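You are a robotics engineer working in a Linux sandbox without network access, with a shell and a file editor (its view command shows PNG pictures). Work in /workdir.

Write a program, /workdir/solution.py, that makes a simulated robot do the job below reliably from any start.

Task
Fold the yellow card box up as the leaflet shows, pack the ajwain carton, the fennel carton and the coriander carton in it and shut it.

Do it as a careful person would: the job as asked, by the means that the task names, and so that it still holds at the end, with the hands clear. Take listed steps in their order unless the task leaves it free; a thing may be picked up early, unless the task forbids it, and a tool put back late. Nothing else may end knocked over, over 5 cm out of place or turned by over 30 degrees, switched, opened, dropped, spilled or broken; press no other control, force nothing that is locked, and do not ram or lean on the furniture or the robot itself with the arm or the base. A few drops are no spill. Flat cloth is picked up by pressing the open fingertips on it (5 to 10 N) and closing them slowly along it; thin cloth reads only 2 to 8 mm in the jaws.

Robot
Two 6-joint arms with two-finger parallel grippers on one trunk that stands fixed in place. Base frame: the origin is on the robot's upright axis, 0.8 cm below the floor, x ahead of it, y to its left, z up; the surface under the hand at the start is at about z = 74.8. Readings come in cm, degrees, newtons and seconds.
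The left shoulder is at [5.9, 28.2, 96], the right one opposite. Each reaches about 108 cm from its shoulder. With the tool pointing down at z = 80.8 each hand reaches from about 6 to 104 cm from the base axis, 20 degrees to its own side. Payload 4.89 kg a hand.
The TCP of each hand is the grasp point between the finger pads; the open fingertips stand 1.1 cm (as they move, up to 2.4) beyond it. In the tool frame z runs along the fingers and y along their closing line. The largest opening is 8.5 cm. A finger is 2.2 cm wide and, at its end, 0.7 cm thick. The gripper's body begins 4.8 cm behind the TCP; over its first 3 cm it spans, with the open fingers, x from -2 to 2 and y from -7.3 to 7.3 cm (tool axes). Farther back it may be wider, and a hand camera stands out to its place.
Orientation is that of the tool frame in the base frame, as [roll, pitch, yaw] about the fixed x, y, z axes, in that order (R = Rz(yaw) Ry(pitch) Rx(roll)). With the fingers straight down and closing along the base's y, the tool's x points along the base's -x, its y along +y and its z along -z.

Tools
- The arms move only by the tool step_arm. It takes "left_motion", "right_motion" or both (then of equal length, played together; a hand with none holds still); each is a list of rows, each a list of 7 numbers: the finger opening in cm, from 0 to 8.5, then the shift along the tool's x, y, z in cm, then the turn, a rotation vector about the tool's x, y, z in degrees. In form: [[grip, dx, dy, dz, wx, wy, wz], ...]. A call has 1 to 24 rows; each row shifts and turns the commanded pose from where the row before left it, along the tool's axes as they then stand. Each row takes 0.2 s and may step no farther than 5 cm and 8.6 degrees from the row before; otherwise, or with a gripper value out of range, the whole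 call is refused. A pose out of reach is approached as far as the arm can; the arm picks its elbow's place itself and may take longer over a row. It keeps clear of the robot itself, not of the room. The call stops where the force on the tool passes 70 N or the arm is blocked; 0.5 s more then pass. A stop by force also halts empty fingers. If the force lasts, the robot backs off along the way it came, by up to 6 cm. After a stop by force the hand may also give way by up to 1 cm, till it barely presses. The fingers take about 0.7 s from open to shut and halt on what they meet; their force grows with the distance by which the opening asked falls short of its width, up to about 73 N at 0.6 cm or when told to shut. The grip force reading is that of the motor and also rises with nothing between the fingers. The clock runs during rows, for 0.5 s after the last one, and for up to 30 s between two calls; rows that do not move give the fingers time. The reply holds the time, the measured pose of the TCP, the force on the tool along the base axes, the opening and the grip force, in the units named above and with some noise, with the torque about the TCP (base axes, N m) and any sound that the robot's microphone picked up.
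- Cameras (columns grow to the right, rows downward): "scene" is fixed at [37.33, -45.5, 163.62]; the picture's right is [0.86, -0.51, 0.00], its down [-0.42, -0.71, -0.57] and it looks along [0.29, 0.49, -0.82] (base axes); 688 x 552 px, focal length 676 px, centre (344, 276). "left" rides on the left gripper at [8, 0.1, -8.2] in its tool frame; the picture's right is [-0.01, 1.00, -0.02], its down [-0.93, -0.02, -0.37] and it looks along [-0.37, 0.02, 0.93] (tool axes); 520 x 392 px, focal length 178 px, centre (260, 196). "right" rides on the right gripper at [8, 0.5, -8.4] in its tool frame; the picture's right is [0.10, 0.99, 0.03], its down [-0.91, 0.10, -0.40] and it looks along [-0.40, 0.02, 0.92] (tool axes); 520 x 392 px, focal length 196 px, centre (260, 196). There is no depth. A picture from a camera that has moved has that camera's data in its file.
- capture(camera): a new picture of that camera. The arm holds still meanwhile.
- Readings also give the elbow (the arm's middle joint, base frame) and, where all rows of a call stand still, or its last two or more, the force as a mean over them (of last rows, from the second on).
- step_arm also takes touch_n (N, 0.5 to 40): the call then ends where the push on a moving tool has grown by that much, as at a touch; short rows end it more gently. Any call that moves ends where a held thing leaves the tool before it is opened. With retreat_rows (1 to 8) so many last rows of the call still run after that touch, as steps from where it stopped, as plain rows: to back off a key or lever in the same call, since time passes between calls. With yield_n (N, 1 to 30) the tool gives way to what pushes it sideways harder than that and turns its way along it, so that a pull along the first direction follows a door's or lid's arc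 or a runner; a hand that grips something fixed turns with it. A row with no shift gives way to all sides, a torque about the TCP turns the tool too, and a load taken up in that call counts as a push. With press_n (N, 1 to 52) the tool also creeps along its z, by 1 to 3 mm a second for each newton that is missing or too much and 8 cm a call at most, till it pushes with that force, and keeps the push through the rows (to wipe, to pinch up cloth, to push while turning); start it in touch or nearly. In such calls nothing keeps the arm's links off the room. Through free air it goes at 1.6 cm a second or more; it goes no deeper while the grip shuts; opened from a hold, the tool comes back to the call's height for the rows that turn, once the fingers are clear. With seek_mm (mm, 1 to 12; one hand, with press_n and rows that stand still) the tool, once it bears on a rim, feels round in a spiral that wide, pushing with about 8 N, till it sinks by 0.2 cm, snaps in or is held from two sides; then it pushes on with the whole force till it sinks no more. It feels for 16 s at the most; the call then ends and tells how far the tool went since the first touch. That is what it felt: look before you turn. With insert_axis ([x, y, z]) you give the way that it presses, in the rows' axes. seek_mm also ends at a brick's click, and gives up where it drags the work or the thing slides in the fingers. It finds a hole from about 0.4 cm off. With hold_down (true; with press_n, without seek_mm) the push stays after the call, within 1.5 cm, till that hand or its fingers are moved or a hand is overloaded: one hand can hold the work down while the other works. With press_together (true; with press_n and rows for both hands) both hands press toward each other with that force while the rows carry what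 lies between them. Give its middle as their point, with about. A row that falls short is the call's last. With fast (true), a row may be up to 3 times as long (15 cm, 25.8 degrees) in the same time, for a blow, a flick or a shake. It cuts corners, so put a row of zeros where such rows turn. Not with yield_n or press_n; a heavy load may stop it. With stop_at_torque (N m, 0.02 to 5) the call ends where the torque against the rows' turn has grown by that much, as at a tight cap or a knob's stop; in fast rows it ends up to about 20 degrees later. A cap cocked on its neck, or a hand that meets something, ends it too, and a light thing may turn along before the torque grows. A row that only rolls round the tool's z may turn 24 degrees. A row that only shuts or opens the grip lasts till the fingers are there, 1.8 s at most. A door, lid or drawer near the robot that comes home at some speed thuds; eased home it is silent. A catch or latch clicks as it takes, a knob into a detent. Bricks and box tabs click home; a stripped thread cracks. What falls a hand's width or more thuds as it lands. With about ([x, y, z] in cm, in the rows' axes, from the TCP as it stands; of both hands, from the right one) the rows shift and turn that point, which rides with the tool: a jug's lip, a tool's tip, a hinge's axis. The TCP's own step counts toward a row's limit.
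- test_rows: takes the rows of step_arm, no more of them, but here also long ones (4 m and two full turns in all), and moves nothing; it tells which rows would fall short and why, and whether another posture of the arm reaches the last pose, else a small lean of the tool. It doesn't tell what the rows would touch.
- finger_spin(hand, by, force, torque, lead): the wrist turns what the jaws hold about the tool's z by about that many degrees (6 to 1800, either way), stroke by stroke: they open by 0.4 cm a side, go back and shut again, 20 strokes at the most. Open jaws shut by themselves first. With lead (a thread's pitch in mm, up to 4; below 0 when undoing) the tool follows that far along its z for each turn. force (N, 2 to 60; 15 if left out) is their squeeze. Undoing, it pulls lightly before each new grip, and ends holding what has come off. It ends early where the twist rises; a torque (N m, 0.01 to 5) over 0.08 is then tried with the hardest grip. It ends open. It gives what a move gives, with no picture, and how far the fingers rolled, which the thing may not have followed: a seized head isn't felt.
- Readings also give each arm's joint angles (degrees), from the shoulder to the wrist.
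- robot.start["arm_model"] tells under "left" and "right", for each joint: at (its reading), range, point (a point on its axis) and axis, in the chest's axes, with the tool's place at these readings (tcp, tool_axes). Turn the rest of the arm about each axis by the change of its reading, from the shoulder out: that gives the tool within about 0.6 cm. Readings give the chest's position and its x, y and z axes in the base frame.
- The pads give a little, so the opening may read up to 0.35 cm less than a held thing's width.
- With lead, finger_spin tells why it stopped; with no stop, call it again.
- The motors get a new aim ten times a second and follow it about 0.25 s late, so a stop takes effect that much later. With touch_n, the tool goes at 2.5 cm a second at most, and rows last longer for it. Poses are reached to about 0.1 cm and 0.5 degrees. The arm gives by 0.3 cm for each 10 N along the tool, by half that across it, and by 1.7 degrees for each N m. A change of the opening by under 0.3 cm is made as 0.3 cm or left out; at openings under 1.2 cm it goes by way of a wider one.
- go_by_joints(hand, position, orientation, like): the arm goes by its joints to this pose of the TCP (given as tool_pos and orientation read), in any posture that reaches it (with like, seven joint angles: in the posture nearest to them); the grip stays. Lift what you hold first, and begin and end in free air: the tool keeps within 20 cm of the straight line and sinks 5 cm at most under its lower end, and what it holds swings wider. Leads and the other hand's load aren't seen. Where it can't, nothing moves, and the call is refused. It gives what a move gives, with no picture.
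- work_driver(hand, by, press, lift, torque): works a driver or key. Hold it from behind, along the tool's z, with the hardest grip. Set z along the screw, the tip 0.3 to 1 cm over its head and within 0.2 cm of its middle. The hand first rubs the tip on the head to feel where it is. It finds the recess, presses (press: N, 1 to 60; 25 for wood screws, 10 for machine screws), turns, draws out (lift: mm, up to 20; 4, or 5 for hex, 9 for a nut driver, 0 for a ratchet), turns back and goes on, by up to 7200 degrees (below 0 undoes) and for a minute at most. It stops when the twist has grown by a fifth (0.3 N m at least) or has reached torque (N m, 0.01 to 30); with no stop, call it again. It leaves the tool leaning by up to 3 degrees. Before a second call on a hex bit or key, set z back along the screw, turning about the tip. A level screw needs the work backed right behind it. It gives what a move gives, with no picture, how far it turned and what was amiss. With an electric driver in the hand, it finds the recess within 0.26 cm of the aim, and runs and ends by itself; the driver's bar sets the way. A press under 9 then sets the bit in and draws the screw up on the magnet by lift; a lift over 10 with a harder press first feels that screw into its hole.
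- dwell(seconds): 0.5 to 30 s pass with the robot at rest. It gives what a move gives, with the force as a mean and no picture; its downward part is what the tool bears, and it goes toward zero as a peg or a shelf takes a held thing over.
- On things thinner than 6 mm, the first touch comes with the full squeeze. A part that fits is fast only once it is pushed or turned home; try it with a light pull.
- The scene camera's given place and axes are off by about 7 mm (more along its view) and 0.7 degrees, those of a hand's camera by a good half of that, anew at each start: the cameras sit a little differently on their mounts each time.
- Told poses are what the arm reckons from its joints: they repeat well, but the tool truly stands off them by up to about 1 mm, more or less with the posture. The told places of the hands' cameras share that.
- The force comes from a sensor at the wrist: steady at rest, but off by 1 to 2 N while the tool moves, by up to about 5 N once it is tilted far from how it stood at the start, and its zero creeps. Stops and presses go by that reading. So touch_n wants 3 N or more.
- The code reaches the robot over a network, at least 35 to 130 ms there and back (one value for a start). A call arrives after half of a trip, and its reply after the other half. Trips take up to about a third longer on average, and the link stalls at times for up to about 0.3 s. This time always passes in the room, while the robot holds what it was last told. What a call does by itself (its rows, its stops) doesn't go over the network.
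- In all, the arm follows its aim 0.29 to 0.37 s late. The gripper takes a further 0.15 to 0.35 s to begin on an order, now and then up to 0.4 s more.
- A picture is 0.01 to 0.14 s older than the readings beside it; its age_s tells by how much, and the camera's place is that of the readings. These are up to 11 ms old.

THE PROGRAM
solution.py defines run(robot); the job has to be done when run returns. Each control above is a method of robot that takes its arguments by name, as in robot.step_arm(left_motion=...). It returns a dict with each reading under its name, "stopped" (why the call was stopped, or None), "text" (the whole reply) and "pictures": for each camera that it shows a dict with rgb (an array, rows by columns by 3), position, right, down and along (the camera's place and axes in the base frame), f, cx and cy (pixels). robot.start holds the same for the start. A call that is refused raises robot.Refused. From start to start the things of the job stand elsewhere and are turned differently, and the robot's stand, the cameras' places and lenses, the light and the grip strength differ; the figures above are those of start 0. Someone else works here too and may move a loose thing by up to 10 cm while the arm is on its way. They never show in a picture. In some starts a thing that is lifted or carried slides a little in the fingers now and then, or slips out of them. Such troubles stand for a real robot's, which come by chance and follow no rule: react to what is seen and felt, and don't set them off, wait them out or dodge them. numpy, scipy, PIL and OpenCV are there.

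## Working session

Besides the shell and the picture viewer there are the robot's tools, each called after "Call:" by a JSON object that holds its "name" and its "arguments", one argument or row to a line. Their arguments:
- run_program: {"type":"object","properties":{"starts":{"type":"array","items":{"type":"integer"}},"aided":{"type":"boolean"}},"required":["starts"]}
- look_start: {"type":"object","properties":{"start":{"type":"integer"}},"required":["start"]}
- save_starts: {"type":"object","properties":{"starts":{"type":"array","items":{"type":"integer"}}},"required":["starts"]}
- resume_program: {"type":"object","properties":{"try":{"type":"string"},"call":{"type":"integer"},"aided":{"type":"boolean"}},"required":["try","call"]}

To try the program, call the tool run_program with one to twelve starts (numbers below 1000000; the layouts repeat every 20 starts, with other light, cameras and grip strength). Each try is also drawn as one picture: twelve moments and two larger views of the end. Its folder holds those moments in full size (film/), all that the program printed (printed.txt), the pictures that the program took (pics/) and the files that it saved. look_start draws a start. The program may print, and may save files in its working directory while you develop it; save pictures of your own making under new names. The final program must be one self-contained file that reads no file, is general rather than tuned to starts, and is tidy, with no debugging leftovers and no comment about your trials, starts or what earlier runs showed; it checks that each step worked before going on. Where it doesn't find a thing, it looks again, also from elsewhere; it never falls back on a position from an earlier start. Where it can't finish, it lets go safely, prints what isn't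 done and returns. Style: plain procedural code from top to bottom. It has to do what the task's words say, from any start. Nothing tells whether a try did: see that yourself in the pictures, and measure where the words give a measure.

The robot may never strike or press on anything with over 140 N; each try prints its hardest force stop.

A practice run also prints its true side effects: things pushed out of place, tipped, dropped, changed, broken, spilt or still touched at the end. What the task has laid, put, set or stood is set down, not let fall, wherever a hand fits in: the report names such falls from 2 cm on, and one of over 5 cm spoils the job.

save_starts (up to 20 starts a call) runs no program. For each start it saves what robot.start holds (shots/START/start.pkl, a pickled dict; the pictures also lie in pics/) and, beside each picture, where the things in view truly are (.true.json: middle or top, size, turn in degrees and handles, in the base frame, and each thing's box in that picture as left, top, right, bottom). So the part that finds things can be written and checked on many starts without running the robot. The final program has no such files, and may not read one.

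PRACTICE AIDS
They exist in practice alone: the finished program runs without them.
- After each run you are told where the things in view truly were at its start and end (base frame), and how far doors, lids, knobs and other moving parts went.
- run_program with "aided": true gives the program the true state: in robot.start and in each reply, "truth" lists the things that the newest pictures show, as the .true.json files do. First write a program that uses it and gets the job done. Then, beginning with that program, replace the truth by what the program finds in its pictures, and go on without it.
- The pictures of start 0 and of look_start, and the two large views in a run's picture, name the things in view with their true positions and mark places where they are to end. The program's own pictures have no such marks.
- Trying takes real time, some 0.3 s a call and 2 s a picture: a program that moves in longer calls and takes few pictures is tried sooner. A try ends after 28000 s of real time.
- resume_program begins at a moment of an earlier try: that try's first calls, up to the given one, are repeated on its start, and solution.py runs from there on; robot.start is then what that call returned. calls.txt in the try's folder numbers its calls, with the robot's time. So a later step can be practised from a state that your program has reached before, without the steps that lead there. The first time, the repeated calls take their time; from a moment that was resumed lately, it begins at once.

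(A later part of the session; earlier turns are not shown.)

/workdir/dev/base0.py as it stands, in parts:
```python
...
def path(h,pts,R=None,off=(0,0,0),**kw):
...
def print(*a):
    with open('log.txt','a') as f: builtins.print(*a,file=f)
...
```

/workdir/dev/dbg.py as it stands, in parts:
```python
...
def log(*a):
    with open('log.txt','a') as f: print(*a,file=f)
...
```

Call:
{"name": "run_program", "arguments": {
  "starts": [33,31,12,53,20,41,66,87],
  "aided": true
}}

```text
start 33: the program ran to its end; ended at 112 s after 81 calls; force stops 0; side effects: sb ajwain broken; sb fennel broken; sb coriander broken; picture: runs/037_start33/film.png
truly, at the start (base frame, cm): yellow card box middle [60.9, 25.9, 74.3], turned -24.0 degrees; ajwain carton middle [84.9, -6.6, 75.3], turned 125.0 degrees; yellow card box inside top [60.9, 26.0, 74.4], turned -24.0 degrees; fennel carton middle [62.5, -9.9, 75.3], turned 26.0 degrees; coriander carton middle [71.0, 3.5, 75.3], turned -126.0 degrees; yellow card box left back ear middle [54.8, 40.6, 74.3], turned to 0.0 degrees (shut 90.0, open 0.0); yellow card box back wall middle [65.3, 36.0, 74.3], turned to -0.0 degrees (shut 90.0, open 0.0); yellow card box left lid wing middle [60.1, 50.2, 74.3], turned to 0.0 degrees (shut 90.0, open 0.0); yellow card box lid middle [69.6, 45.7, 74.3], turned to 0.0 degrees (shut 90.0, open 0.0); yellow card box left side middle [50.3, 30.6, 74.3], turned to 0.0 degrees (shut 90.0, open 0.0); yellow card box lid flap middle [73.7, 54.9, 74.3], turned to 0.0 degrees (shut 90.0, open 0.0); yellow card box right back ear middle [75.9, 31.3, 74.3], turned to 0.0 degrees (shut 90.0, open 0.0); yellow card box right lid wing middle [79.4, 41.7, 74.3], turned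 to 0.0 degrees (shut 90.0, open 0.0); yellow card box inner wall middle [54.2, 10.8, 74.3], turned to 0.0 degrees (shut 90.0, open 0.0); yellow card box right side middle [71.4, 21.2, 74.3], turned to 0.0 degrees (shut 90.0, open 0.0); yellow card box wall top middle [55.3, 13.2, 74.3], turned to -0.0 degrees (shut 90.0, open 0.0)
truly, at the end (base frame, cm): yellow card box middle [60.9, 25.9, 74.3], turned -24.0 degrees; ajwain carton middle [84.9, -6.6, 75.3], turned 125.0 degrees; yellow card box inside top [60.9, 26.0, 74.4], turned -24.0 degrees; fennel carton middle [62.5, -10.0, 75.3], turned 26.0 degrees; coriander carton middle [71.1, 3.5, 75.3], turned -126.0 degrees; yellow card box left back ear middle [54.8, 40.6, 74.3], turned to 0.0 degrees (shut 90.0, open 0.0); yellow card box left lid wing middle [60.1, 50.2, 74.3], turned to 0.0 degrees (shut 90.0, open 0.0); yellow card box back wall middle [65.3, 36.0, 74.3], turned to -0.0 degrees (shut 90.0, open 0.0); yellow card box lid middle [69.6, 45.7, 74.3], turned to 0.0 degrees (shut 90.0, open 0.0); yellow card box left side middle [50.3, 30.6, 74.3], turned to 0.0 degrees (shut 90.0, open 0.0); yellow card box lid flap middle [73.7, 54.9, 74.3], turned to 0.0 degrees (shut 90.0, open 0.0); yellow card box right lid wing middle [79.4, 41.7, 74.3], turned to 0.0 degrees (shut 90.0, open 0.0); yellow card box right back ear middle [75.9, 31.3, 74.3], turned to 0.0 degrees (shut 90.0, open 0.0); yellow card box left front ear middle [45.7, 20.3, 74.3], turned to -0.0 degrees (shut 90.0, open 0.0); yellow card box right side middle [71.4, 21.2, 74.3], turned to 0.0 degrees (shut 90.0, open 0.0); yellow card box front wall middle [56.4, 15.7, 74.3], turned to -0.0 degrees (shut 90.0, open 0.0)
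truly, parts that move: yellow card box left back ear turns from 90 (shut) to 0 (open) degrees: 0 at the start, 0 to 0 on the way, 0 at the end; yellow card box back wall turns from 90 (shut) to 0 (open) degrees: -0 at the start, -0 to -0 on the way, -0 at the end; yellow card box left lid wing turns from 90 (shut) to 0 (open) degrees: 0 at the start, 0 to 0 on the way, 0 at the end; yellow card box lid turns from 90 (shut) to 0 (open) degrees: 0 at the start, 0 to 0 on the way, 0 at the end; yellow card box left side turns from 90 (shut) to 0 (open) degrees: 0 at the start, 0 to 0 on the way, 0 at the end; yellow card box lid flap turns from 90 (shut) to 0 (open) degrees: 0 at the start, 0 to 0 on the way, 0 at the end; yellow card box right back ear turns from 90 (shut) to 0 (open) degrees: 0 at the start, 0 to 0 on the way, 0 at the end; yellow card box right lid wing turns from 90 (shut) to 0 (open) degrees: 0 at the start, 0 to 0 on the way, 0 at the end

start 31: the program ran to its end; ended at 98 s after 67 calls; force stops 0; side effects: sb ajwain broken; sb fennel broken; sb coriander broken; picture: runs/037_start31/film.png
truly, at the start (base frame, cm): yellow card box middle [60.5, 13.1, 74.9], turned -177.0 degrees; ajwain carton middle [77.3, -26.3, 76.0], turned 26.0 degrees; yellow card box inside top [60.5, 12.9, 75.1], turned -177.0 degrees; fennel carton middle [56.8, -31.1, 76.0], turned -112.0 degrees; coriander carton middle [41.3, -34.1, 76.0], turned -66.0 degrees; yellow card box front wall middle [59.8, 24.1, 74.9], turned to -0.0 degrees (shut 90.0, open 0.0); yellow card box wall top middle [59.7, 26.8, 74.9], turned to -0.0 degrees (shut 90.0, open 0.0); yellow card box inner wall middle [59.5, 29.5, 74.9], turned to 0.0 degrees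 (shut 90.0, open 0.0); yellow card box right front ear middle [48.3, 23.6, 74.9], turned to -0.0 degrees (shut 90.0, open 0.0); yellow card box right side middle [48.9, 12.4, 74.9], turned to 0.0 degrees (shut 90.0, open 0.0); yellow card box left front ear middle [71.3, 25.0, 74.9], turned to -0.0 degrees (shut 90.0, open 0.0); yellow card box left side middle [72.0, 13.8, 74.9], turned to 0.0 degrees (shut 90.0, open 0.0); yellow card box back wall middle [61.2, 2.0, 74.9], turned to -0.0 degrees (shut 90.0, open 0.0); yellow card box right back ear middle [49.6, 1.4, 74.9], turned to 0.0 degrees (shut 90.0, open 0.0); yellow card box left back ear middle [72.7, 2.8, 74.9], turned to 0.0 degrees (shut 90.0, open 0.0); yellow card box lid flap middle [62.4, -18.6, 74.9], turned to 0.0 degrees (shut 90.0, open 0.0)
truly, at the end (base frame, cm): yellow card box middle [60.5, 13.1, 74.9], turned -177.0 degrees; ajwain carton middle [77.3, -26.3, 76.0], turned 26.0 degrees; yellow card box inside top [60.5, 12.9, 75.1], turned -177.0 degrees; fennel carton middle [56.9, -31.2, 76.0], turned -112.0 degrees; yellow card box inner wall middle [59.5, 29.5, 74.9], turned to 0.0 degrees (shut 90.0, open 0.0); yellow card box wall top middle [59.7, 26.8, 74.9], turned to -0.0 degrees (shut 90.0, open 0.0); yellow card box front wall middle [59.8, 24.1, 74.9], turned to -0.0 degrees (shut 90.0, open 0.0); yellow card box right front ear middle [48.3, 23.6, 74.9], turned to -0.0 degrees (shut 90.0, open 0.0); yellow card box left front ear middle [71.3, 25.0, 74.9], turned to -0.0 degrees (shut 90.0, open 0.0); yellow card box right side middle [48.9, 12.4, 74.9], turned to 0.0 degrees (shut 90.0, open 0.0)
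truly, parts that move: yellow card box front wall turns from 90 (shut) to 0 (open) degrees: -0 at the start, -0 to -0 on the way, -0 at the end; yellow card box wall top turns from 90 (shut) to 0 (open) degrees: -0 at the start, -0 to -0 on the way, -0 at the end; yellow card box inner wall turns from 90 (shut) to 0 (open) degrees: 0 at the start, 0 to 0 on the way, 0 at the end; yellow card box right front ear turns from 90 (shut) to 0 (open) degrees: -0 at the start, -0 to -0 on the way, -0 at the end; yellow card box right side turns from 90 (shut) to 0 (open) degrees: 0 at the start, 0 to 0 on the way, 0 at the end; yellow card box left front ear turns from 90 (shut) to 0 (open) degrees: -0 at the start, -0 to -0 on the way, -0 at the end; yellow card box left side turns from 90 (shut) to 0 (open) degrees: 0 at the start, 0 to 0 on the way, 0 at the end; yellow card box back wall turns from 90 (shut) to 0 (open) degrees: -0 at the start, -0 to -0 on the way, -0 at the end

start 12: the program ran to its end; ended at 116 s after 78 calls; force stops 0; side effects: none; picture: runs/037_start12/film.png
truly, at the start (base frame, cm): yellow card box middle [68.6, 8.8, 74.0], turned -5.0 degrees; ajwain carton middle [50.8, -30.3, 74.9], turned -144.0 degrees; yellow card box inside top [68.6, 8.9, 74.2], turned -5.0 degrees; fennel carton middle [51.0, -12.5, 74.9], turned -44.0 degrees; coriander carton middle [61.8, -19.7, 74.9], turned -142.0 degrees; yellow card box left side middle [57.1, 9.8, 74.0], turned to 0.0 degrees (shut 90.0, open 0.0); yellow card box left back ear middle [58.1, 20.8, 74.0], turned to 0.0 degrees (shut 90.0, open 0.0); yellow card box left front ear middle [56.0, -1.4, 74.0], turned to -0.0 degrees (shut 90.0, open 0.0); yellow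 card box back wall middle [69.6, 19.8, 74.0], turned to -0.0 degrees (shut 90.0, open 0.0); yellow card box inner wall middle [67.0, -7.7, 74.0], turned to 0.0 degrees (shut 90.0, open 0.0); yellow card box left lid wing middle [60.2, 31.6, 74.0], turned to 0.0 degrees (shut 90.0, open 0.0); yellow card box front wall middle [67.6, -2.3, 74.0], turned to -0.0 degrees (shut 90.0, open 0.0); yellow card box wall top middle [67.3, -5.0, 74.0], turned to -0.0 degrees (shut 90.0, open 0.0); yellow card box lid middle [70.6, 30.3, 74.0], turned to 0.0 degrees (shut 90.0, open 0.0); yellow card box right side middle [80.1, 7.7, 74.0], turned to 0.0 degrees (shut 90.0, open 0.0); yellow card box right back ear middle [81.1, 18.6, 74.0], turned to 0.0 degrees (shut 90.0, open 0.0)
truly, at the end (base frame, cm): yellow card box middle [68.6, 8.8, 74.0], turned -5.0 degrees; ajwain carton middle [50.7, -30.3, 74.9], turned -144.0 degrees; yellow card box inside top [68.6, 8.9, 74.2], turned -5.0 degrees; fennel carton middle [51.0, -12.5, 74.9], turned -44.0 degrees; coriander carton middle [61.7, -19.7, 74.9], turned -142.0 degrees; yellow card box left lid wing middle [60.2, 31.6, 74.0], turned to 0.0 degrees (shut 90.0, open 0.0); yellow card box lid flap middle [71.6, 40.3, 74.0], turned to 0.0 degrees (shut 90.0, open 0.0); yellow card box lid middle [70.6, 30.3, 74.0], turned to 0.0 degrees (shut 90.0, open 0.0); yellow card box left back ear middle [58.1, 20.8, 74.0], turned to 0.0 degrees (shut 90.0, open 0.0); yellow card box back wall middle [69.6, 19.8, 74.0], turned to -0.0 degrees (shut 90.0, open 0.0); yellow card box right lid wing middle [81.2, 29.6, 74.0], turned to 0.0 degrees (shut 90.0, open 0.0)
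truly, parts that move: yellow card box left side turns from 90 (shut) to 0 (open) degrees: 0 at the start, 0 to 0 on the way, 0 at the end; yellow card box left back ear turns from 90 (shut) to 0 (open) degrees: 0 at the start, 0 to 0 on the way, 0 at the end; yellow card box left front ear turns from 90 (shut) to 0 (open) degrees: -0 at the start, -0 to -0 on the way, -0 at the end; yellow card box back wall turns from 90 (shut) to 0 (open) degrees: -0 at the start, -0 to -0 on the way, -0 at the end; yellow card box inner wall turns from 90 (shut) to 0 (open) degrees: 0 at the start, 0 to 0 on the way, 0 at the end; yellow card box left lid wing turns from 90 (shut) to 0 (open) degrees: 0 at the start, 0 to 0 on the way, 0 at the end; yellow card box front wall turns from 90 (shut) to 0 (open) degrees: -0 at the start, -0 to -0 on the way, -0 at the end; yellow card box wall top turns from 90 (shut) to 0 (open) degrees: -0 at the start, -0 to -0 on the way, -0 at the end

start 53: the program ran to its end; ended at 106 s after 78 calls; force stops 0; side effects: none; picture: runs/037_start53/film.png
truly, at the start (base frame, cm): yellow card box middle [60.9, 25.9, 74.3], turned -24.0 degrees; ajwain carton middle [84.9, -6.6, 75.3], turned 125.0 degrees; yellow card box inside top [60.9, 26.0, 74.4], turned -24.0 degrees; fennel carton middle [62.5, -9.9, 75.3], turned 26.0 degrees; coriander carton middle [71.0, 3.5, 75.3], turned -126.0 degrees; yellow card box left back ear middle [54.8, 40.6, 74.3], turned to 0.0 degrees (shut 90.0, open 0.0); yellow card box left side middle [50.3, 30.6, 74.3], turned to 0.0 degrees (shut 90.0, open 0.0); yellow card box left lid wing middle [60.1, 50.2, 74.3], turned to 0.0 degrees (shut 90.0, open 0.0); yellow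 card box back wall middle [65.3, 36.0, 74.3], turned to -0.0 degrees (shut 90.0, open 0.0); yellow card box lid middle [69.6, 45.7, 74.3], turned to 0.0 degrees (shut 90.0, open 0.0); yellow card box left front ear middle [45.7, 20.3, 74.3], turned to -0.0 degrees (shut 90.0, open 0.0); yellow card box front wall middle [56.4, 15.7, 74.3], turned to -0.0 degrees (shut 90.0, open 0.0); yellow card box right back ear middle [75.9, 31.3, 74.3], turned to 0.0 degrees (shut 90.0, open 0.0); yellow card box lid flap middle [73.7, 54.9, 74.3], turned to 0.0 degrees (shut 90.0, open 0.0); yellow card box right side middle [71.4, 21.2, 74.3], turned to 0.0 degrees (shut 90.0, open 0.0); yellow card box wall top middle [55.3, 13.2, 74.3], turned to -0.0 degrees (shut 90.0, open 0.0)
truly, at the end (base frame, cm): yellow card box middle [60.9, 25.9, 74.3], turned -24.0 degrees; ajwain carton middle [84.9, -6.6, 75.3], turned 125.0 degrees; yellow card box inside top [60.9, 26.0, 74.4], turned -24.0 degrees; fennel carton middle [62.4, -9.9, 75.3], turned 26.0 degrees; coriander carton middle [70.9, 3.5, 75.3], turned -126.0 degrees; yellow card box left back ear middle [54.8, 40.6, 74.3], turned to 0.0 degrees (shut 90.0, open 0.0); yellow card box left lid wing middle [60.1, 50.2, 74.3], turned to 0.0 degrees (shut 90.0, open 0.0); yellow card box back wall middle [65.3, 36.0, 74.3], turned to -0.0 degrees (shut 90.0, open 0.0); yellow card box lid middle [69.6, 45.7, 74.3], turned to 0.0 degrees (shut 90.0, open 0.0); yellow card box left side middle [50.3, 30.6, 74.3], turned to 0.0 degrees (shut 90.0, open 0.0); yellow card box lid flap middle [73.7, 54.9, 74.3], turned to 0.0 degrees (shut 90.0, open 0.0); yellow card box right lid wing middle [79.4, 41.7, 74.3], turned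 to 0.0 degrees (shut 90.0, open 0.0); yellow card box right back ear middle [75.9, 31.3, 74.3], turned to 0.0 degrees (shut 90.0, open 0.0); yellow card box left front ear middle [45.7, 20.3, 74.3], turned to -0.0 degrees (shut 90.0, open 0.0); yellow card box right side middle [71.4, 21.2, 74.3], turned to 0.0 degrees (shut 90.0, open 0.0); yellow card box front wall middle [56.4, 15.7, 74.3], turned to -0.0 degrees (shut 90.0, open 0.0)
truly, parts that move: yellow card box left back ear turns from 90 (shut) to 0 (open) degrees: 0 at the start, 0 to 0 on the way, 0 at the end; yellow card box left side turns from 90 (shut) to 0 (open) degrees: 0 at the start, 0 to 0 on the way, 0 at the end; yellow card box left lid wing turns from 90 (shut) to 0 (open) degrees: 0 at the start, 0 to 0 on the way, 0 at the end; yellow card box back wall turns from 90 (shut) to 0 (open) degrees: -0 at the start, -0 to -0 on the way, -0 at the end; yellow card box lid turns from 90 (shut) to 0 (open) degrees: 0 at the start, 0 to 0 on the way, 0 at the end; yellow card box left front ear turns from 90 (shut) to 0 (open) degrees: -0 at the start, -0 to -0 on the way, -0 at the end; yellow card box front wall turns from 90 (shut) to 0 (open) degrees: -0 at the start, -0 to -0 on the way, -0 at the end; yellow card box right back ear turns from 90 (shut) to 0 (open) degrees: 0 at the start, 0 to 0 on the way, 0 at the end

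start 20: the program ran to its end; ended at 121 s after 78 calls; force stops 0; side effects: none; picture: runs/037_start20/film.png
truly, at the start (base frame, cm): yellow card box middle [68.0, 10.9, 74.9], turned -12.0 degrees; ajwain carton middle [63.7, -15.2, 75.9], turned 126.0 degrees; yellow card box inside top [68.0, 11.0, 75.1], turned -12.0 degrees; fennel carton middle [72.9, -29.4, 75.9], turned 29.0 degrees; coriander carton middle [61.9, -26.1, 75.9], turned -106.0 degrees; yellow card box left side middle [56.7, 13.3, 74.9], turned to 0.0 degrees (shut 90.0, open 0.0); yellow card box left front ear middle [54.3, 2.3, 74.9], turned to -0.0 degrees (shut 90.0, open 0.0); yellow card box left back ear middle [59.0, 24.1, 74.9], turned to 0.0 degrees (shut 90.0, open 0.0); yellow card box front wall middle [65.7, 0.0, 74.9], turned to -0.0 degrees (shut 90.0, open 0.0); yellow card box back wall middle [70.3, 21.7, 74.9], turned to -0.0 degrees (shut 90.0, open 0.0); yellow card box wall top middle [65.1, -2.6, 74.9], turned to -0.0 degrees (shut 90.0, open 0.0); yellow card box inner wall middle [64.5, -5.3, 74.9], turned to 0.0 degrees (shut 90.0, open 0.0); yellow card box left lid wing middle [62.2, 34.5, 74.9], turned to 0.0 degrees (shut 90.0, open 0.0); yellow card box right side middle [79.3, 8.5, 74.9], turned to 0.0 degrees (shut 90.0, open 0.0); yellow card box right front ear middle [76.9, -2.5, 74.9], turned to -0.0 degrees (shut 90.0, open 0.0); yellow card box lid middle [72.5, 32.0, 74.9], turned to 0.0 degrees (shut 90.0, open 0.0)
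truly, at the end (base frame, cm): yellow card box middle [68.0, 10.9, 74.9], turned -12.0 degrees; ajwain carton middle [63.7, -15.2, 75.9], turned 126.0 degrees; yellow card box inside top [68.0, 11.0, 75.1], turned -12.0 degrees; fennel carton middle [72.9, -29.4, 75.9], turned 29.0 degrees; coriander carton middle [61.9, -26.1, 75.9], turned -106.0 degrees; yellow card box left lid wing middle [62.2, 34.5, 74.9], turned to 0.0 degrees (shut 90.0, open 0.0); yellow card box lid flap middle [74.6, 41.9, 74.9], turned to 0.0 degrees (shut 90.0, open 0.0); yellow card box left back ear middle [59.0, 24.1, 74.9], turned to 0.0 degrees (shut 90.0, open 0.0); yellow card box lid middle [72.5, 32.0, 74.9], turned to 0.0 degrees (shut 90.0, open 0.0); yellow card box back wall middle [70.3, 21.7, 74.9], turned to -0.0 degrees (shut 90.0, open 0.0); yellow card box right lid wing middle [82.9, 30.1, 74.9], turned to 0.0 degrees (shut 90.0, open 0.0); yellow card box left side middle [56.7, 13.3, 74.9], turned to 0.0 degrees (shut 90.0, open 0.0)
truly, parts that move: yellow card box left side turns from 90 (shut) to 0 (open) degrees: 0 at the start, 0 to 0 on the way, 0 at the end; yellow card box left front ear turns from 90 (shut) to 0 (open) degrees: -0 at the start, -0 to -0 on the way, -0 at the end; yellow card box left back ear turns from 90 (shut) to 0 (open) degrees: 0 at the start, 0 to 0 on the way, 0 at the end; yellow card box front wall turns from 90 (shut) to 0 (open) degrees: -0 at the start, -0 to -0 on the way, -0 at the end; yellow card box back wall turns from 90 (shut) to 0 (open) degrees: -0 at the start, -0 to -0 on the way, -0 at the end; yellow card box wall top turns from 90 (shut) to 0 (open) degrees: -0 at the start, -0 to -0 on the way, -0 at the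 end; yellow card box inner wall turns from 90 (shut) to 0 (open) degrees: 0 at the start, 0 to 0 on the way, 0 at the end; yellow card box left lid wing turns from 90 (shut) to 0 (open) degrees: 0 at the start, 0 to 0 on the way, 0 at the end

start 41: the program ran to its end; ended at 108 s after 78 calls; force stops 0; side effects: none; picture: runs/037_start41/film.png
truly, at the start (base frame, cm): yellow card box middle [62.5, 1.1, 73.2], turned -3.0 degrees; ajwain carton middle [60.8, -36.1, 74.1], turned -145.0 degrees; yellow card box inside top [62.5, 1.3, 73.4], turned -3.0 degrees; fennel carton middle [51.7, -32.6, 74.1], turned 45.0 degrees; coriander carton middle [75.1, -25.5, 74.1], turned 135.0 degrees; yellow card box back wall middle [63.2, 12.1, 73.2], turned to -0.0 degrees (shut 90.0, open 0.0); yellow card box right side middle [74.0, 0.4, 73.2], turned to 0.0 degrees (shut 90.0, open 0.0); yellow card box left side middle [51.0, 1.8, 73.2], turned to 0.0 degrees (shut 90.0, open 0.0); yellow card box front wall middle [61.9, -10.0, 73.2], turned to -0.0 degrees (shut 90.0, open 0.0); yellow card box right back ear middle [74.7, 11.4, 73.2], turned to 0.0 degrees (shut 90.0, open 0.0); yellow card box wall top middle [61.7, -12.7, 73.2], turned to -0.0 degrees (shut 90.0, open 0.0); yellow card box left back ear middle [51.6, 12.8, 73.2], turned to 0.0 degrees (shut 90.0, open 0.0); yellow card box right front ear middle [73.4, -10.8, 73.2], turned to -0.0 degrees (shut 90.0, open 0.0); yellow card box left front ear middle [50.3, -9.5, 73.2], turned to -0.0 degrees (shut 90.0, open 0.0); yellow card box inner wall middle [61.5, -15.4, 73.2], turned to 0.0 degrees (shut 90.0, open 0.0); yellow card box lid middle [63.8, 22.7, 73.2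], turned to 0.0 degrees (shut 90.0, open 0.0)
truly, at the end (base frame, cm): yellow card box middle [62.5, 1.1, 73.2], turned -3.0 degrees; ajwain carton middle [60.8, -36.1, 74.1], turned -145.0 degrees; yellow card box inside top [62.5, 1.3, 73.4], turned -3.0 degrees; fennel carton middle [51.8, -32.6, 74.1], turned 45.0 degrees; coriander carton middle [69.8, -25.7, 74.1], turned 137.0 degrees; yellow card box lid flap middle [64.4, 32.8, 73.2], turned to 0.0 degrees (shut 90.0, open 0.0); yellow card box left lid wing middle [53.2, 23.6, 73.2], turned to 0.0 degrees (shut 90.0, open 0.0); yellow card box lid middle [63.8, 22.7, 73.2], turned to 0.0 degrees (shut 90.0, open 0.0); yellow card box right lid wing middle [74.3, 22.4, 73.2], turned to 0.0 degrees (shut 90.0, open 0.0)
truly, parts that move: yellow card box back wall turns from 90 (shut) to 0 (open) degrees: -0 at the start, -0 to -0 on the way, -0 at the end; yellow card box right side turns from 90 (shut) to 0 (open) degrees: 0 at the start, 0 to 0 on the way, 0 at the end; yellow card box left side turns from 90 (shut) to 0 (open) degrees: 0 at the start, 0 to 0 on the way, 0 at the end; yellow card box front wall turns from 90 (shut) to 0 (open) degrees: -0 at the start, -0 to -0 on the way, -0 at the end; yellow card box right back ear turns from 90 (shut) to 0 (open) degrees: 0 at the start, 0 to 0 on the way, 0 at the end; yellow card box wall top turns from 90 (shut) to 0 (open) degrees: -0 at the start, -0 to -0 on the way, -0 at the end; yellow card box left back ear turns from 90 (shut) to 0 (open) degrees: 0 at the start, 0 to 0 on the way, 0 at the end; yellow card box right front ear turns from 90 (shut) to 0 (open) degrees: -0 at the start, -0 to -0 on the way, -0 at the end

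start 66: the program ran to its end; ended at 93 s after 66 calls; force stops 0; side effects: sb ajwain broken; sb fennel broken; sb coriander broken; picture: runs/037_start66/film.png
truly, at the start (base frame, cm): yellow card box middle [66.5, 5.5, 74.7], turned -4.0 degrees; ajwain carton middle [66.1, -24.1, 75.7], turned -17.0 degrees; yellow card box inside top [66.6, 5.7, 74.9], turned -4.0 degrees; fennel carton middle [48.3, -14.8, 75.7], turned -10.0 degrees; coriander carton middle [76.2, -17.1, 75.7], turned 58.0 degrees; yellow card box back wall middle [67.4, 16.6, 74.7], turned to -0.0 degrees (shut 90.0, open 0.0); yellow card box lid middle [68.2, 27.1, 74.7], turned to 0.0 degrees (shut 90.0, open 0.0); yellow card box left back ear middle [55.9, 17.4, 74.7], turned to 0.0 degrees (shut 90.0, open 0.0); yellow card box right back ear middle [78.9, 15.6, 74.7], turned to 0.0 degrees (shut 90.0, open 0.0); yellow card box left lid wing middle [57.7, 28.2, 74.7], turned to 0.0 degrees (shut 90.0, open 0.0); yellow card box inner wall middle [65.3, -10.9, 74.7], turned to 0.0 degrees (shut 90.0, open 0.0); yellow card box right lid wing middle [78.7, 26.6, 74.7], turned to 0.0 degrees (shut 90.0, open 0.0); yellow card box wall top middle [65.5, -8.3, 74.7], turned to -0.0 degrees (shut 90.0, open 0.0); yellow card box left side middle [55.0, 6.4, 74.7], turned to 0.0 degrees (shut 90.0, open 0.0); yellow card box right side middle [78.1, 4.6, 74.7], turned to 0.0 degrees (shut 90.0, open 0.0); yellow card box lid flap middle [69.0, 37.2, 74.7], turned to 0.0 degrees (shut 90.0, open 0.0)
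truly, at the end (base frame, cm): yellow card box middle [66.5, 5.5, 74.7], turned -4.0 degrees; ajwain carton middle [66.0, -24.2, 75.7], turned -17.0 degrees; yellow card box inside top [66.6, 5.7, 74.9], turned -4.0 degrees; fennel carton middle [48.3, -14.8, 75.7], turned -10.0 degrees; coriander carton middle [76.2, -17.0, 75.7], turned 58.0 degrees; yellow card box lid flap middle [69.0, 37.2, 74.7], turned to 0.0 degrees (shut 90.0, open 0.0); yellow card box left lid wing middle [57.7, 28.2, 74.7], turned to 0.0 degrees (shut 90.0, open 0.0); yellow card box lid middle [68.2, 27.1, 74.7], turned to 0.0 degrees (shut 90.0, open 0.0); yellow card box left back ear middle [55.9, 17.4, 74.7], turned to 0.0 degrees (shut 90.0, open 0.0); yellow card box right lid wing middle [78.7, 26.6, 74.7], turned to 0.0 degrees (shut 90.0, open 0.0); yellow card box back wall middle [67.4, 16.6, 74.7], turned to -0.0 degrees (shut 90.0, open 0.0)
truly, parts that move: yellow card box back wall turns from 90 (shut) to 0 (open) degrees: -0 at the start, -0 to -0 on the way, -0 at the end; yellow card box lid turns from 90 (shut) to 0 (open) degrees: 0 at the start, 0 to 0 on the way, 0 at the end; yellow card box left back ear turns from 90 (shut) to 0 (open) degrees: 0 at the start, 0 to 0 on the way, 0 at the end; yellow card box right back ear turns from 90 (shut) to 0 (open) degrees: 0 at the start, 0 to 0 on the way, 0 at the end; yellow card box left lid wing turns from 90 (shut) to 0 (open) degrees: 0 at the start, 0 to 0 on the way, 0 at the end; yellow card box inner wall turns from 90 (shut) to 0 (open) degrees: 0 at the start, 0 to 0 on the way, 0 at the end; yellow card box right lid wing turns from 90 (shut) to 0 (open) degrees: 0 at the start, 0 to 0 on the way, 0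 at the end; yellow card box wall top turns from 90 (shut) to 0 (open) degrees: -0 at the start, -0 to -0 on the way, -0 at the end

start 87: the program ran to its end; ended at 114 s after 78 calls; force stops 0; side effects: none; picture: runs/037_start87/film.png
truly, at the start (base frame, cm): yellow card box middle [68.3, 8.0, 74.8], turned -17.0 degrees; ajwain carton middle [50.0, -15.7, 75.7], turned -168.0 degrees; yellow card box inside top [68.4, 8.2, 74.9], turned -17.0 degrees; fennel carton middle [57.3, -42.6, 75.7], turned -62.0 degrees; coriander carton middle [64.8, -33.4, 75.7], turned -177.0 degrees; yellow card box left side middle [57.3, 11.4, 74.8], turned to 0.0 degrees (shut 90.0, open 0.0); yellow card box left back ear middle [60.5, 22.0, 74.8], turned to 0.0 degrees (shut 90.0, open 0.0); yellow card box inner wall middle [63.5, -7.8, 74.8], turned to 0.0 degrees (shut 90.0, open 0.0); yellow card box left front ear middle [54.0, 0.7, 74.8], turned to -0.0 degrees (shut 90.0, open 0.0); yellow card box back wall middle [71.6, 18.6, 74.8], turned to -0.0 degrees (shut 90.0, open 0.0); yellow card box left lid wing middle [64.7, 32.1, 74.8], turned to 0.0 degrees (shut 90.0, open 0.0); yellow card box wall top middle [64.3, -5.2, 74.8], turned to -0.0 degrees (shut 90.0, open 0.0); yellow card box front wall middle [65.1, -2.6, 74.8], turned to -0.0 degrees (shut 90.0, open 0.0); yellow card box lid middle [74.7, 28.7, 74.8], turned to 0.0 degrees (shut 90.0, open 0.0); yellow card box right front ear middle [76.1, -6.1, 74.8], turned to -0.0 degrees (shut 90.0, open 0.0); yellow card box right side middle [79.4, 4.6, 74.8], turned to 0.0 degrees (shut 90.0, open 0.0)
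truly, at the end (base frame, cm): yellow card box middle [68.3, 8.0, 74.8], turned -17.0 degrees; ajwain carton middle [50.0, -15.7, 75.7], turned -168.0 degrees; yellow card box inside top [68.4, 8.2, 74.9], turned -17.0 degrees; fennel carton middle [57.3, -42.6, 75.7], turned -62.0 degrees; coriander carton middle [64.8, -33.4, 75.7], turned -177.0 degrees; yellow card box left lid wing middle [64.7, 32.1, 74.8], turned to 0.0 degrees (shut 90.0, open 0.0); yellow card box lid flap middle [77.6, 38.4, 74.8], turned to 0.0 degrees (shut 90.0, open 0.0); yellow card box left back ear middle [60.5, 22.0, 74.8], turned to 0.0 degrees (shut 90.0, open 0.0); yellow card box lid middle [74.7, 28.7, 74.8], turned to 0.0 degrees (shut 90.0, open 0.0); yellow card box back wall middle [71.6, 18.6, 74.8], turned to -0.0 degrees (shut 90.0, open 0.0)
truly, parts that move: yellow card box left side turns from 90 (shut) to 0 (open) degrees: 0 at the start, 0 to 0 on the way, 0 at the end; yellow card box left back ear turns from 90 (shut) to 0 (open) degrees: 0 at the start, 0 to 0 on the way, 0 at the end; yellow card box inner wall turns from 90 (shut) to 0 (open) degrees: 0 at the start, 0 to 0 on the way, 0 at the end; yellow card box left front ear turns from 90 (shut) to 0 (open) degrees: -0 at the start, -0 to -0 on the way, -0 at the end; yellow card box back wall turns from 90 (shut) to 0 (open) degrees: -0 at the start, -0 to -0 on the way, -0 at the end; yellow card box left lid wing turns from 90 (shut) to 0 (open) degrees: 0 at the start, 0 to 0 on the way, 0 at the end; yellow card box wall top turns from 90 (shut) to 0 (open) degrees: -0 at the start, -0 to -0 on the way, -0 at the end; yellow card box front wall turns from 90 (shut) to 0 (open) degrees: -0 at the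 start, -0 to -0 on the way, -0 at the end
```

```bash
cd /workdir; for d in $(ls -d runs/* | tail -8); do echo $d; cut -c1-200 $d/log.txt; done
```

```text
runs/037_start12
fennel carton 4.3 0:-0.02/0 0.05:-0.02/4 0.1:0.01/7 0.15:0.01/9 0.2:0.07/41 0.3:0.01/18 0.4:0.07/28 0.5:0.07/46 0.7:0.10/56
ajwain carton 4.3 0:-0.05/0 0.05:-0.02/3 0.1:-0.02/6 0.15:0.01/9 0.2:0.01/12 0.3:0.01/16 0.4:0.07/28 0.5:0.07/40 0.7:0.13/57
coriander carton 4.3 0:-0.02/1 0.05:-0.02/0 0.1:-0.02/5 0.15:0.01/8 0.2:-0.86/2 0.3:0.01/22 0.4:0.07/28 0.5:0.07/42 0.7:0.13/52
runs/037_start20
fennel carton 3.8 0:-0.05/0 0.05:0.06/1 0.1:0.06/1 0.15:0.06/4 0.2:0.09/7 0.3:0.09/14 0.4:0.13/27 0.5:0.16/32 0.7:0.37/38
ajwain carton 3.8 0:-0.05/0 0.05:-0.01/0 0.1:0.06/2 0.15:0.09/6 0.2:0.09/8 0.3:0.09/14 0.4:0.13/26 0.5:0.23/29 0.7:0.37/33
coriander carton 3.8 0:-0.05/0 0.05:0.06/2 0.1:0.06/2 0.15:0.06/5 0.2:0.09/8 0.3:0.09/14 0.4:0.13/30 0.5:0.16/35 0.7:0.34/39
runs/037_start31
TEXT ['heard: crack']
STOP stopped in row 1 (right hand): the held thing left the tool; the comma
fennel carton 3.8 0:-0.04/0 0.05:0.04/2 0.1:0.04/2 0.15:0.09/3 0.2:0.12/4 0.3:0.33/0 0.4:0.44/0 0.5:0.52/0 0.7:0.76/0
TEXT ['heard: crack']
ajwain carton 3.8 0:-0.04/0 0.05:0.04/2 0.1:0.04/1 0.15:0.09/3 0.2:0.12/4 0.3:0.36/5
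TEXT ['heard: crack']
coriander carton 3.8 0:-0.01/1 0.05:-0.01/0 0.1:0.04/2 0.15:0.09/4 0.2:0.15/4 0.3:0.41/5
runs/037_start33
TEXT ['heard: crack']
STOP stopped in row 1 (right hand): the held thing left the tool; the comma
fennel carton 4.1 0:-0.01/0 0.05:0.02/2 0.1:0.02/1 0.15:0.05/5 0.2:0.22/0 0.3:0.29/0 0.4:0.43/0 0.5:0.53/0 0.7:0.56/7
TEXT ['heard: crack']
STOP stopped in row 1 (right hand): the held thing left the tool; the comma
ajwain carton 4.1 0:-0.01/0 0.05:0.02/1 0.1:0.05/5 0.15:0.05/7 0.2:0.05/9 0.3:0.09/14 0.4:0.43/0 0.5:0.50/0 0.7:0.70/0
TEXT ['heard: crack']
STOP stopped in row 1 (right hand): the held thing left the tool; the comma
coriander carton 4.1 0:0.02/0 0.05:0.02/0 0.1:0.02/4 0.15:0.05/7 0.2:0.09/0 0.3:0.29/0 0.4:0.39/1 0.5:0.50/0 0.7:0.70/1
runs/037_start41
fennel carton 4.1 0:-0.02/0 0.05:0.03/3 0.1:0.03/4 0.15:0.03/5 0.2:0.03/13 0.3:0.03/17 0.4:0.03/26 0.5:0.03/29 0.7:0.05/48
ajwain carton 4.1 0:-0.02/0 0.05:-0.02/3 0.1:-0.02/4 0.15:0.03/5 0.2:0.03/8 0.3:0.03/17 0.4:0.03/26 0.5:0.03/28 0.7:0.05/44
coriander carton 4.1 0:-0.02/0 0.05:-0.02/2 0.1:-0.02/4 0.15:-0.02/5 0.2:0.03/12 0.3:0.03/18 0.4:0.03/22 0.5:0.03/28 0.7:0.05/47
runs/037_start53
fennel carton 4.1 0:-0.03/0 0.05:0.02/2 0.1:0.02/4 0.15:0.02/5 0.2:0.02/5 0.3:0.05/9 0.4:0.05/15 0.5:0.10/21 0.7:0.10/32
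ajwain carton 4.1 0:-0.03/0 0.05:0.02/3 0.1:0.02/1 0.15:0.02/4 0.2:0.02/5 0.3:0.05/10 0.4:0.05/15 0.5:0.10/22 0.7:0.10/32
coriander carton 4.1 0:-0.03/0 0.05:0.02/3 0.1:0.02/1 0.15:0.02/4 0.2:0.02/4 0.3:0.05/10 0.4:0.05/15 0.5:0.10/21 0.7:0.10/32
runs/037_start66
TEXT ['heard: crack']
fennel carton 3.9 0:-0.03/1 0.05:-0.03/3 0.1:0.01/6 0.15:0.14/44 0.2:0.14/0 0.3:0.27/0 0.4:0.33/0 0.5:0.41/2 0.7:0.46/22
TEXT ['heard: crack']
ajwain carton 3.9 0:-0.03/1 0.05:-0.03/4 0.1:-0.03/7 0.15:0.54/39
TEXT ['heard: crack']
coriander carton 3.9 0:-0.03/0 0.05:-0.03/4 0.1:0.01/6 0.15:0.31/57 0.2:0.23/0 0.3:0.27/0 0.4:0.41/0 0.5:0.46/4 0.7:0.50/19
runs/037_start87
fennel carton 4.3 0:-0.02/0 0.05:0.01/2 0.1:0.01/3 0.15:0.01/3 0.2:0.01/6 0.3:0.01/5 0.4:0.01/8 0.5:0.01/12 0.7:0.06/17
ajwain carton 4.3 0:-0.02/0 0.05:0.01/1 0.1:0.01/3 0.15:0.01/3 0.2:0.01/6 0.3:0.01/6 0.4:0.01/8 0.5:0.01/12 0.7:0.06/17
coriander carton 4.3 0:-0.02/0 0.05:0.01/2 0.1:0.01/3 0.15:0.01/2 0.2:0.01/6 0.3:0.01/6 0.4:0.01/9 0.5:0.06/12 0.7:0.06/17
```

```bash
cd /workdir
cat > dev/data.py <<'E'
import pickle,glob,json,numpy as np
def short(t): return {x['name'].replace('yellow card box','').strip() or 'box':x for x in (t['things'] if isinstance(t,dict) else t)}
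def start(s):
    d=pickle.load(open(f'/workdir/shots/{s}/start.pkl','rb')); T={}
    for f in glob.glob(f'/workdir/shots/{s}/pics/*.true.json'): T.update(short(json.load(open(f))))
    for k,p in d['pictures'].items(): p['name']=k
    return d['pictures'],T
def shot(run,n):
    d=pickle.load(open(glob.glob(f'/workdir/runs/{run}/shot{n:02d}_*.pkl')[0],'rb')); d['pic']['name']=d['cam']
    return d['pic'],d['truth']
def pose(T):
    b=T['box']; M={'left side':(-9.15,0),'right side':(9.15,0),'front wall':(0,-8.65),'back wall':(0,8.65)}
    P=np.array([complex(*M[k]) for k in M if k in T]+[0]); Q=np.array([complex(*T[k]['pivot'][:2]) for k in M if k in T]+[complex(*b['centre'][:2])])
    a=np.angle(((Q-Q.mean())*np.conj(P-P.mean())).sum()); c=Q.mean()-P.mean()*np.exp(1j*a)
    return np.array([c.real,c.imag,(b['foot_top_z'][0]+b['foot_top_z'][1]+b['centre'][2]-.45)/3,np.degrees(a)])
SURVEY=[f'036_start{s}' for s in (20,3,24,28,30,12,33,35,36,17,27,31)]
E
python3 - <<'E'
import sys; sys.path.insert(0,'dev')
from data import *
import cv2
np.set_printoptions(suppress=True,linewidth=200,precision=2)
P,T=start(0); print(T['lid'],T['box'])
im=np.full((900,900,3),255,np.uint8)
def px(p,X):
    X=X-p['position']; z=X@p['along']; return np.c_[p['cx']+p['f']*(X@p['right'])/z,p['cy']+p['f']*(X@p['down'])/z]
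def col(p,X):
    u=px(p,X).round().astype(int); h,w=p['rgb'].shape[:2]
    if (u<0).any() or (u[:,0]>=w).any() or (u[:,1]>=h).any(): return None
    return np.median(p['rgb'][u[:,1],u[:,0]],axis=0)
items=[(p,start(s)[1]) for s in range(40) for k,p in start(s)[0].items() if k!='scene']+[shot(r,n) for r in SURVEY for n in (3,4,5,6)]
for p,T in items:
    for k,c in (('ajwain carton',(200,0,130)),('fennel carton',(0,160,0)),('coriander carton',(0,0,255)),('box',(0,200,230)),('table',(40,70,110))):
        t=T.get('box' if k=='table' else k)
        if not t: continue
        a=np.radians(t['yaw']); u,v=np.random.uniform(-.4,.4,(2,200))*np.array(t['size'][:2])[:,None]
        if k=='table': v=v*.2+38
        rgb=col(p,np.c_[t['centre'][0]+u*np.cos(a)-v*np.sin(a),t['centre'][1]+u*np.sin(a)+v*np.cos(a),0*u+t['foot_top_z'][1]])
        if rgb is None or rgb.max()<45: continue
        L=np.log(rgb+15)
        cv2.circle(im,(int(450+250*(L[0]-L[1])),int(300-250*(L[2]-L[1]))),3,c,-1)
for k in np.arange(-2,2,.5):
    cv2.line(im,(int(450+250*k),0),(int(450+250*k),900),(0,0,0) if k==0 else (200,200,200)); cv2.line(im,(0,int(300-250*k)),(900,int(300-250*k)),(0,0,0) if k==0 else (200,200,200))
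cv2.imwrite('v/a.png',im)
E
```

```text
{'name': 'yellow card box lid', 'centre': [72.5, 32.0, 74.9], 'moves': 'turns', 'axis': [0.98, -0.21, 0.0], 'pivot': [70.8, 24.0, 74.9], 'now': 0.0, 'shut_open': [90.0, 0.0], 'box': [234, 145, 328, 235]} {'name': 'yellow card box', 'centre': [68.0, 10.9, 74.9], 'size': [18.3, 17.3, 0.3], 'yaw': -12.0, 'tilt': 0, 'foot_top_z': [74.8, 75.1], 'box': [124, 117, 222, 222]}
```

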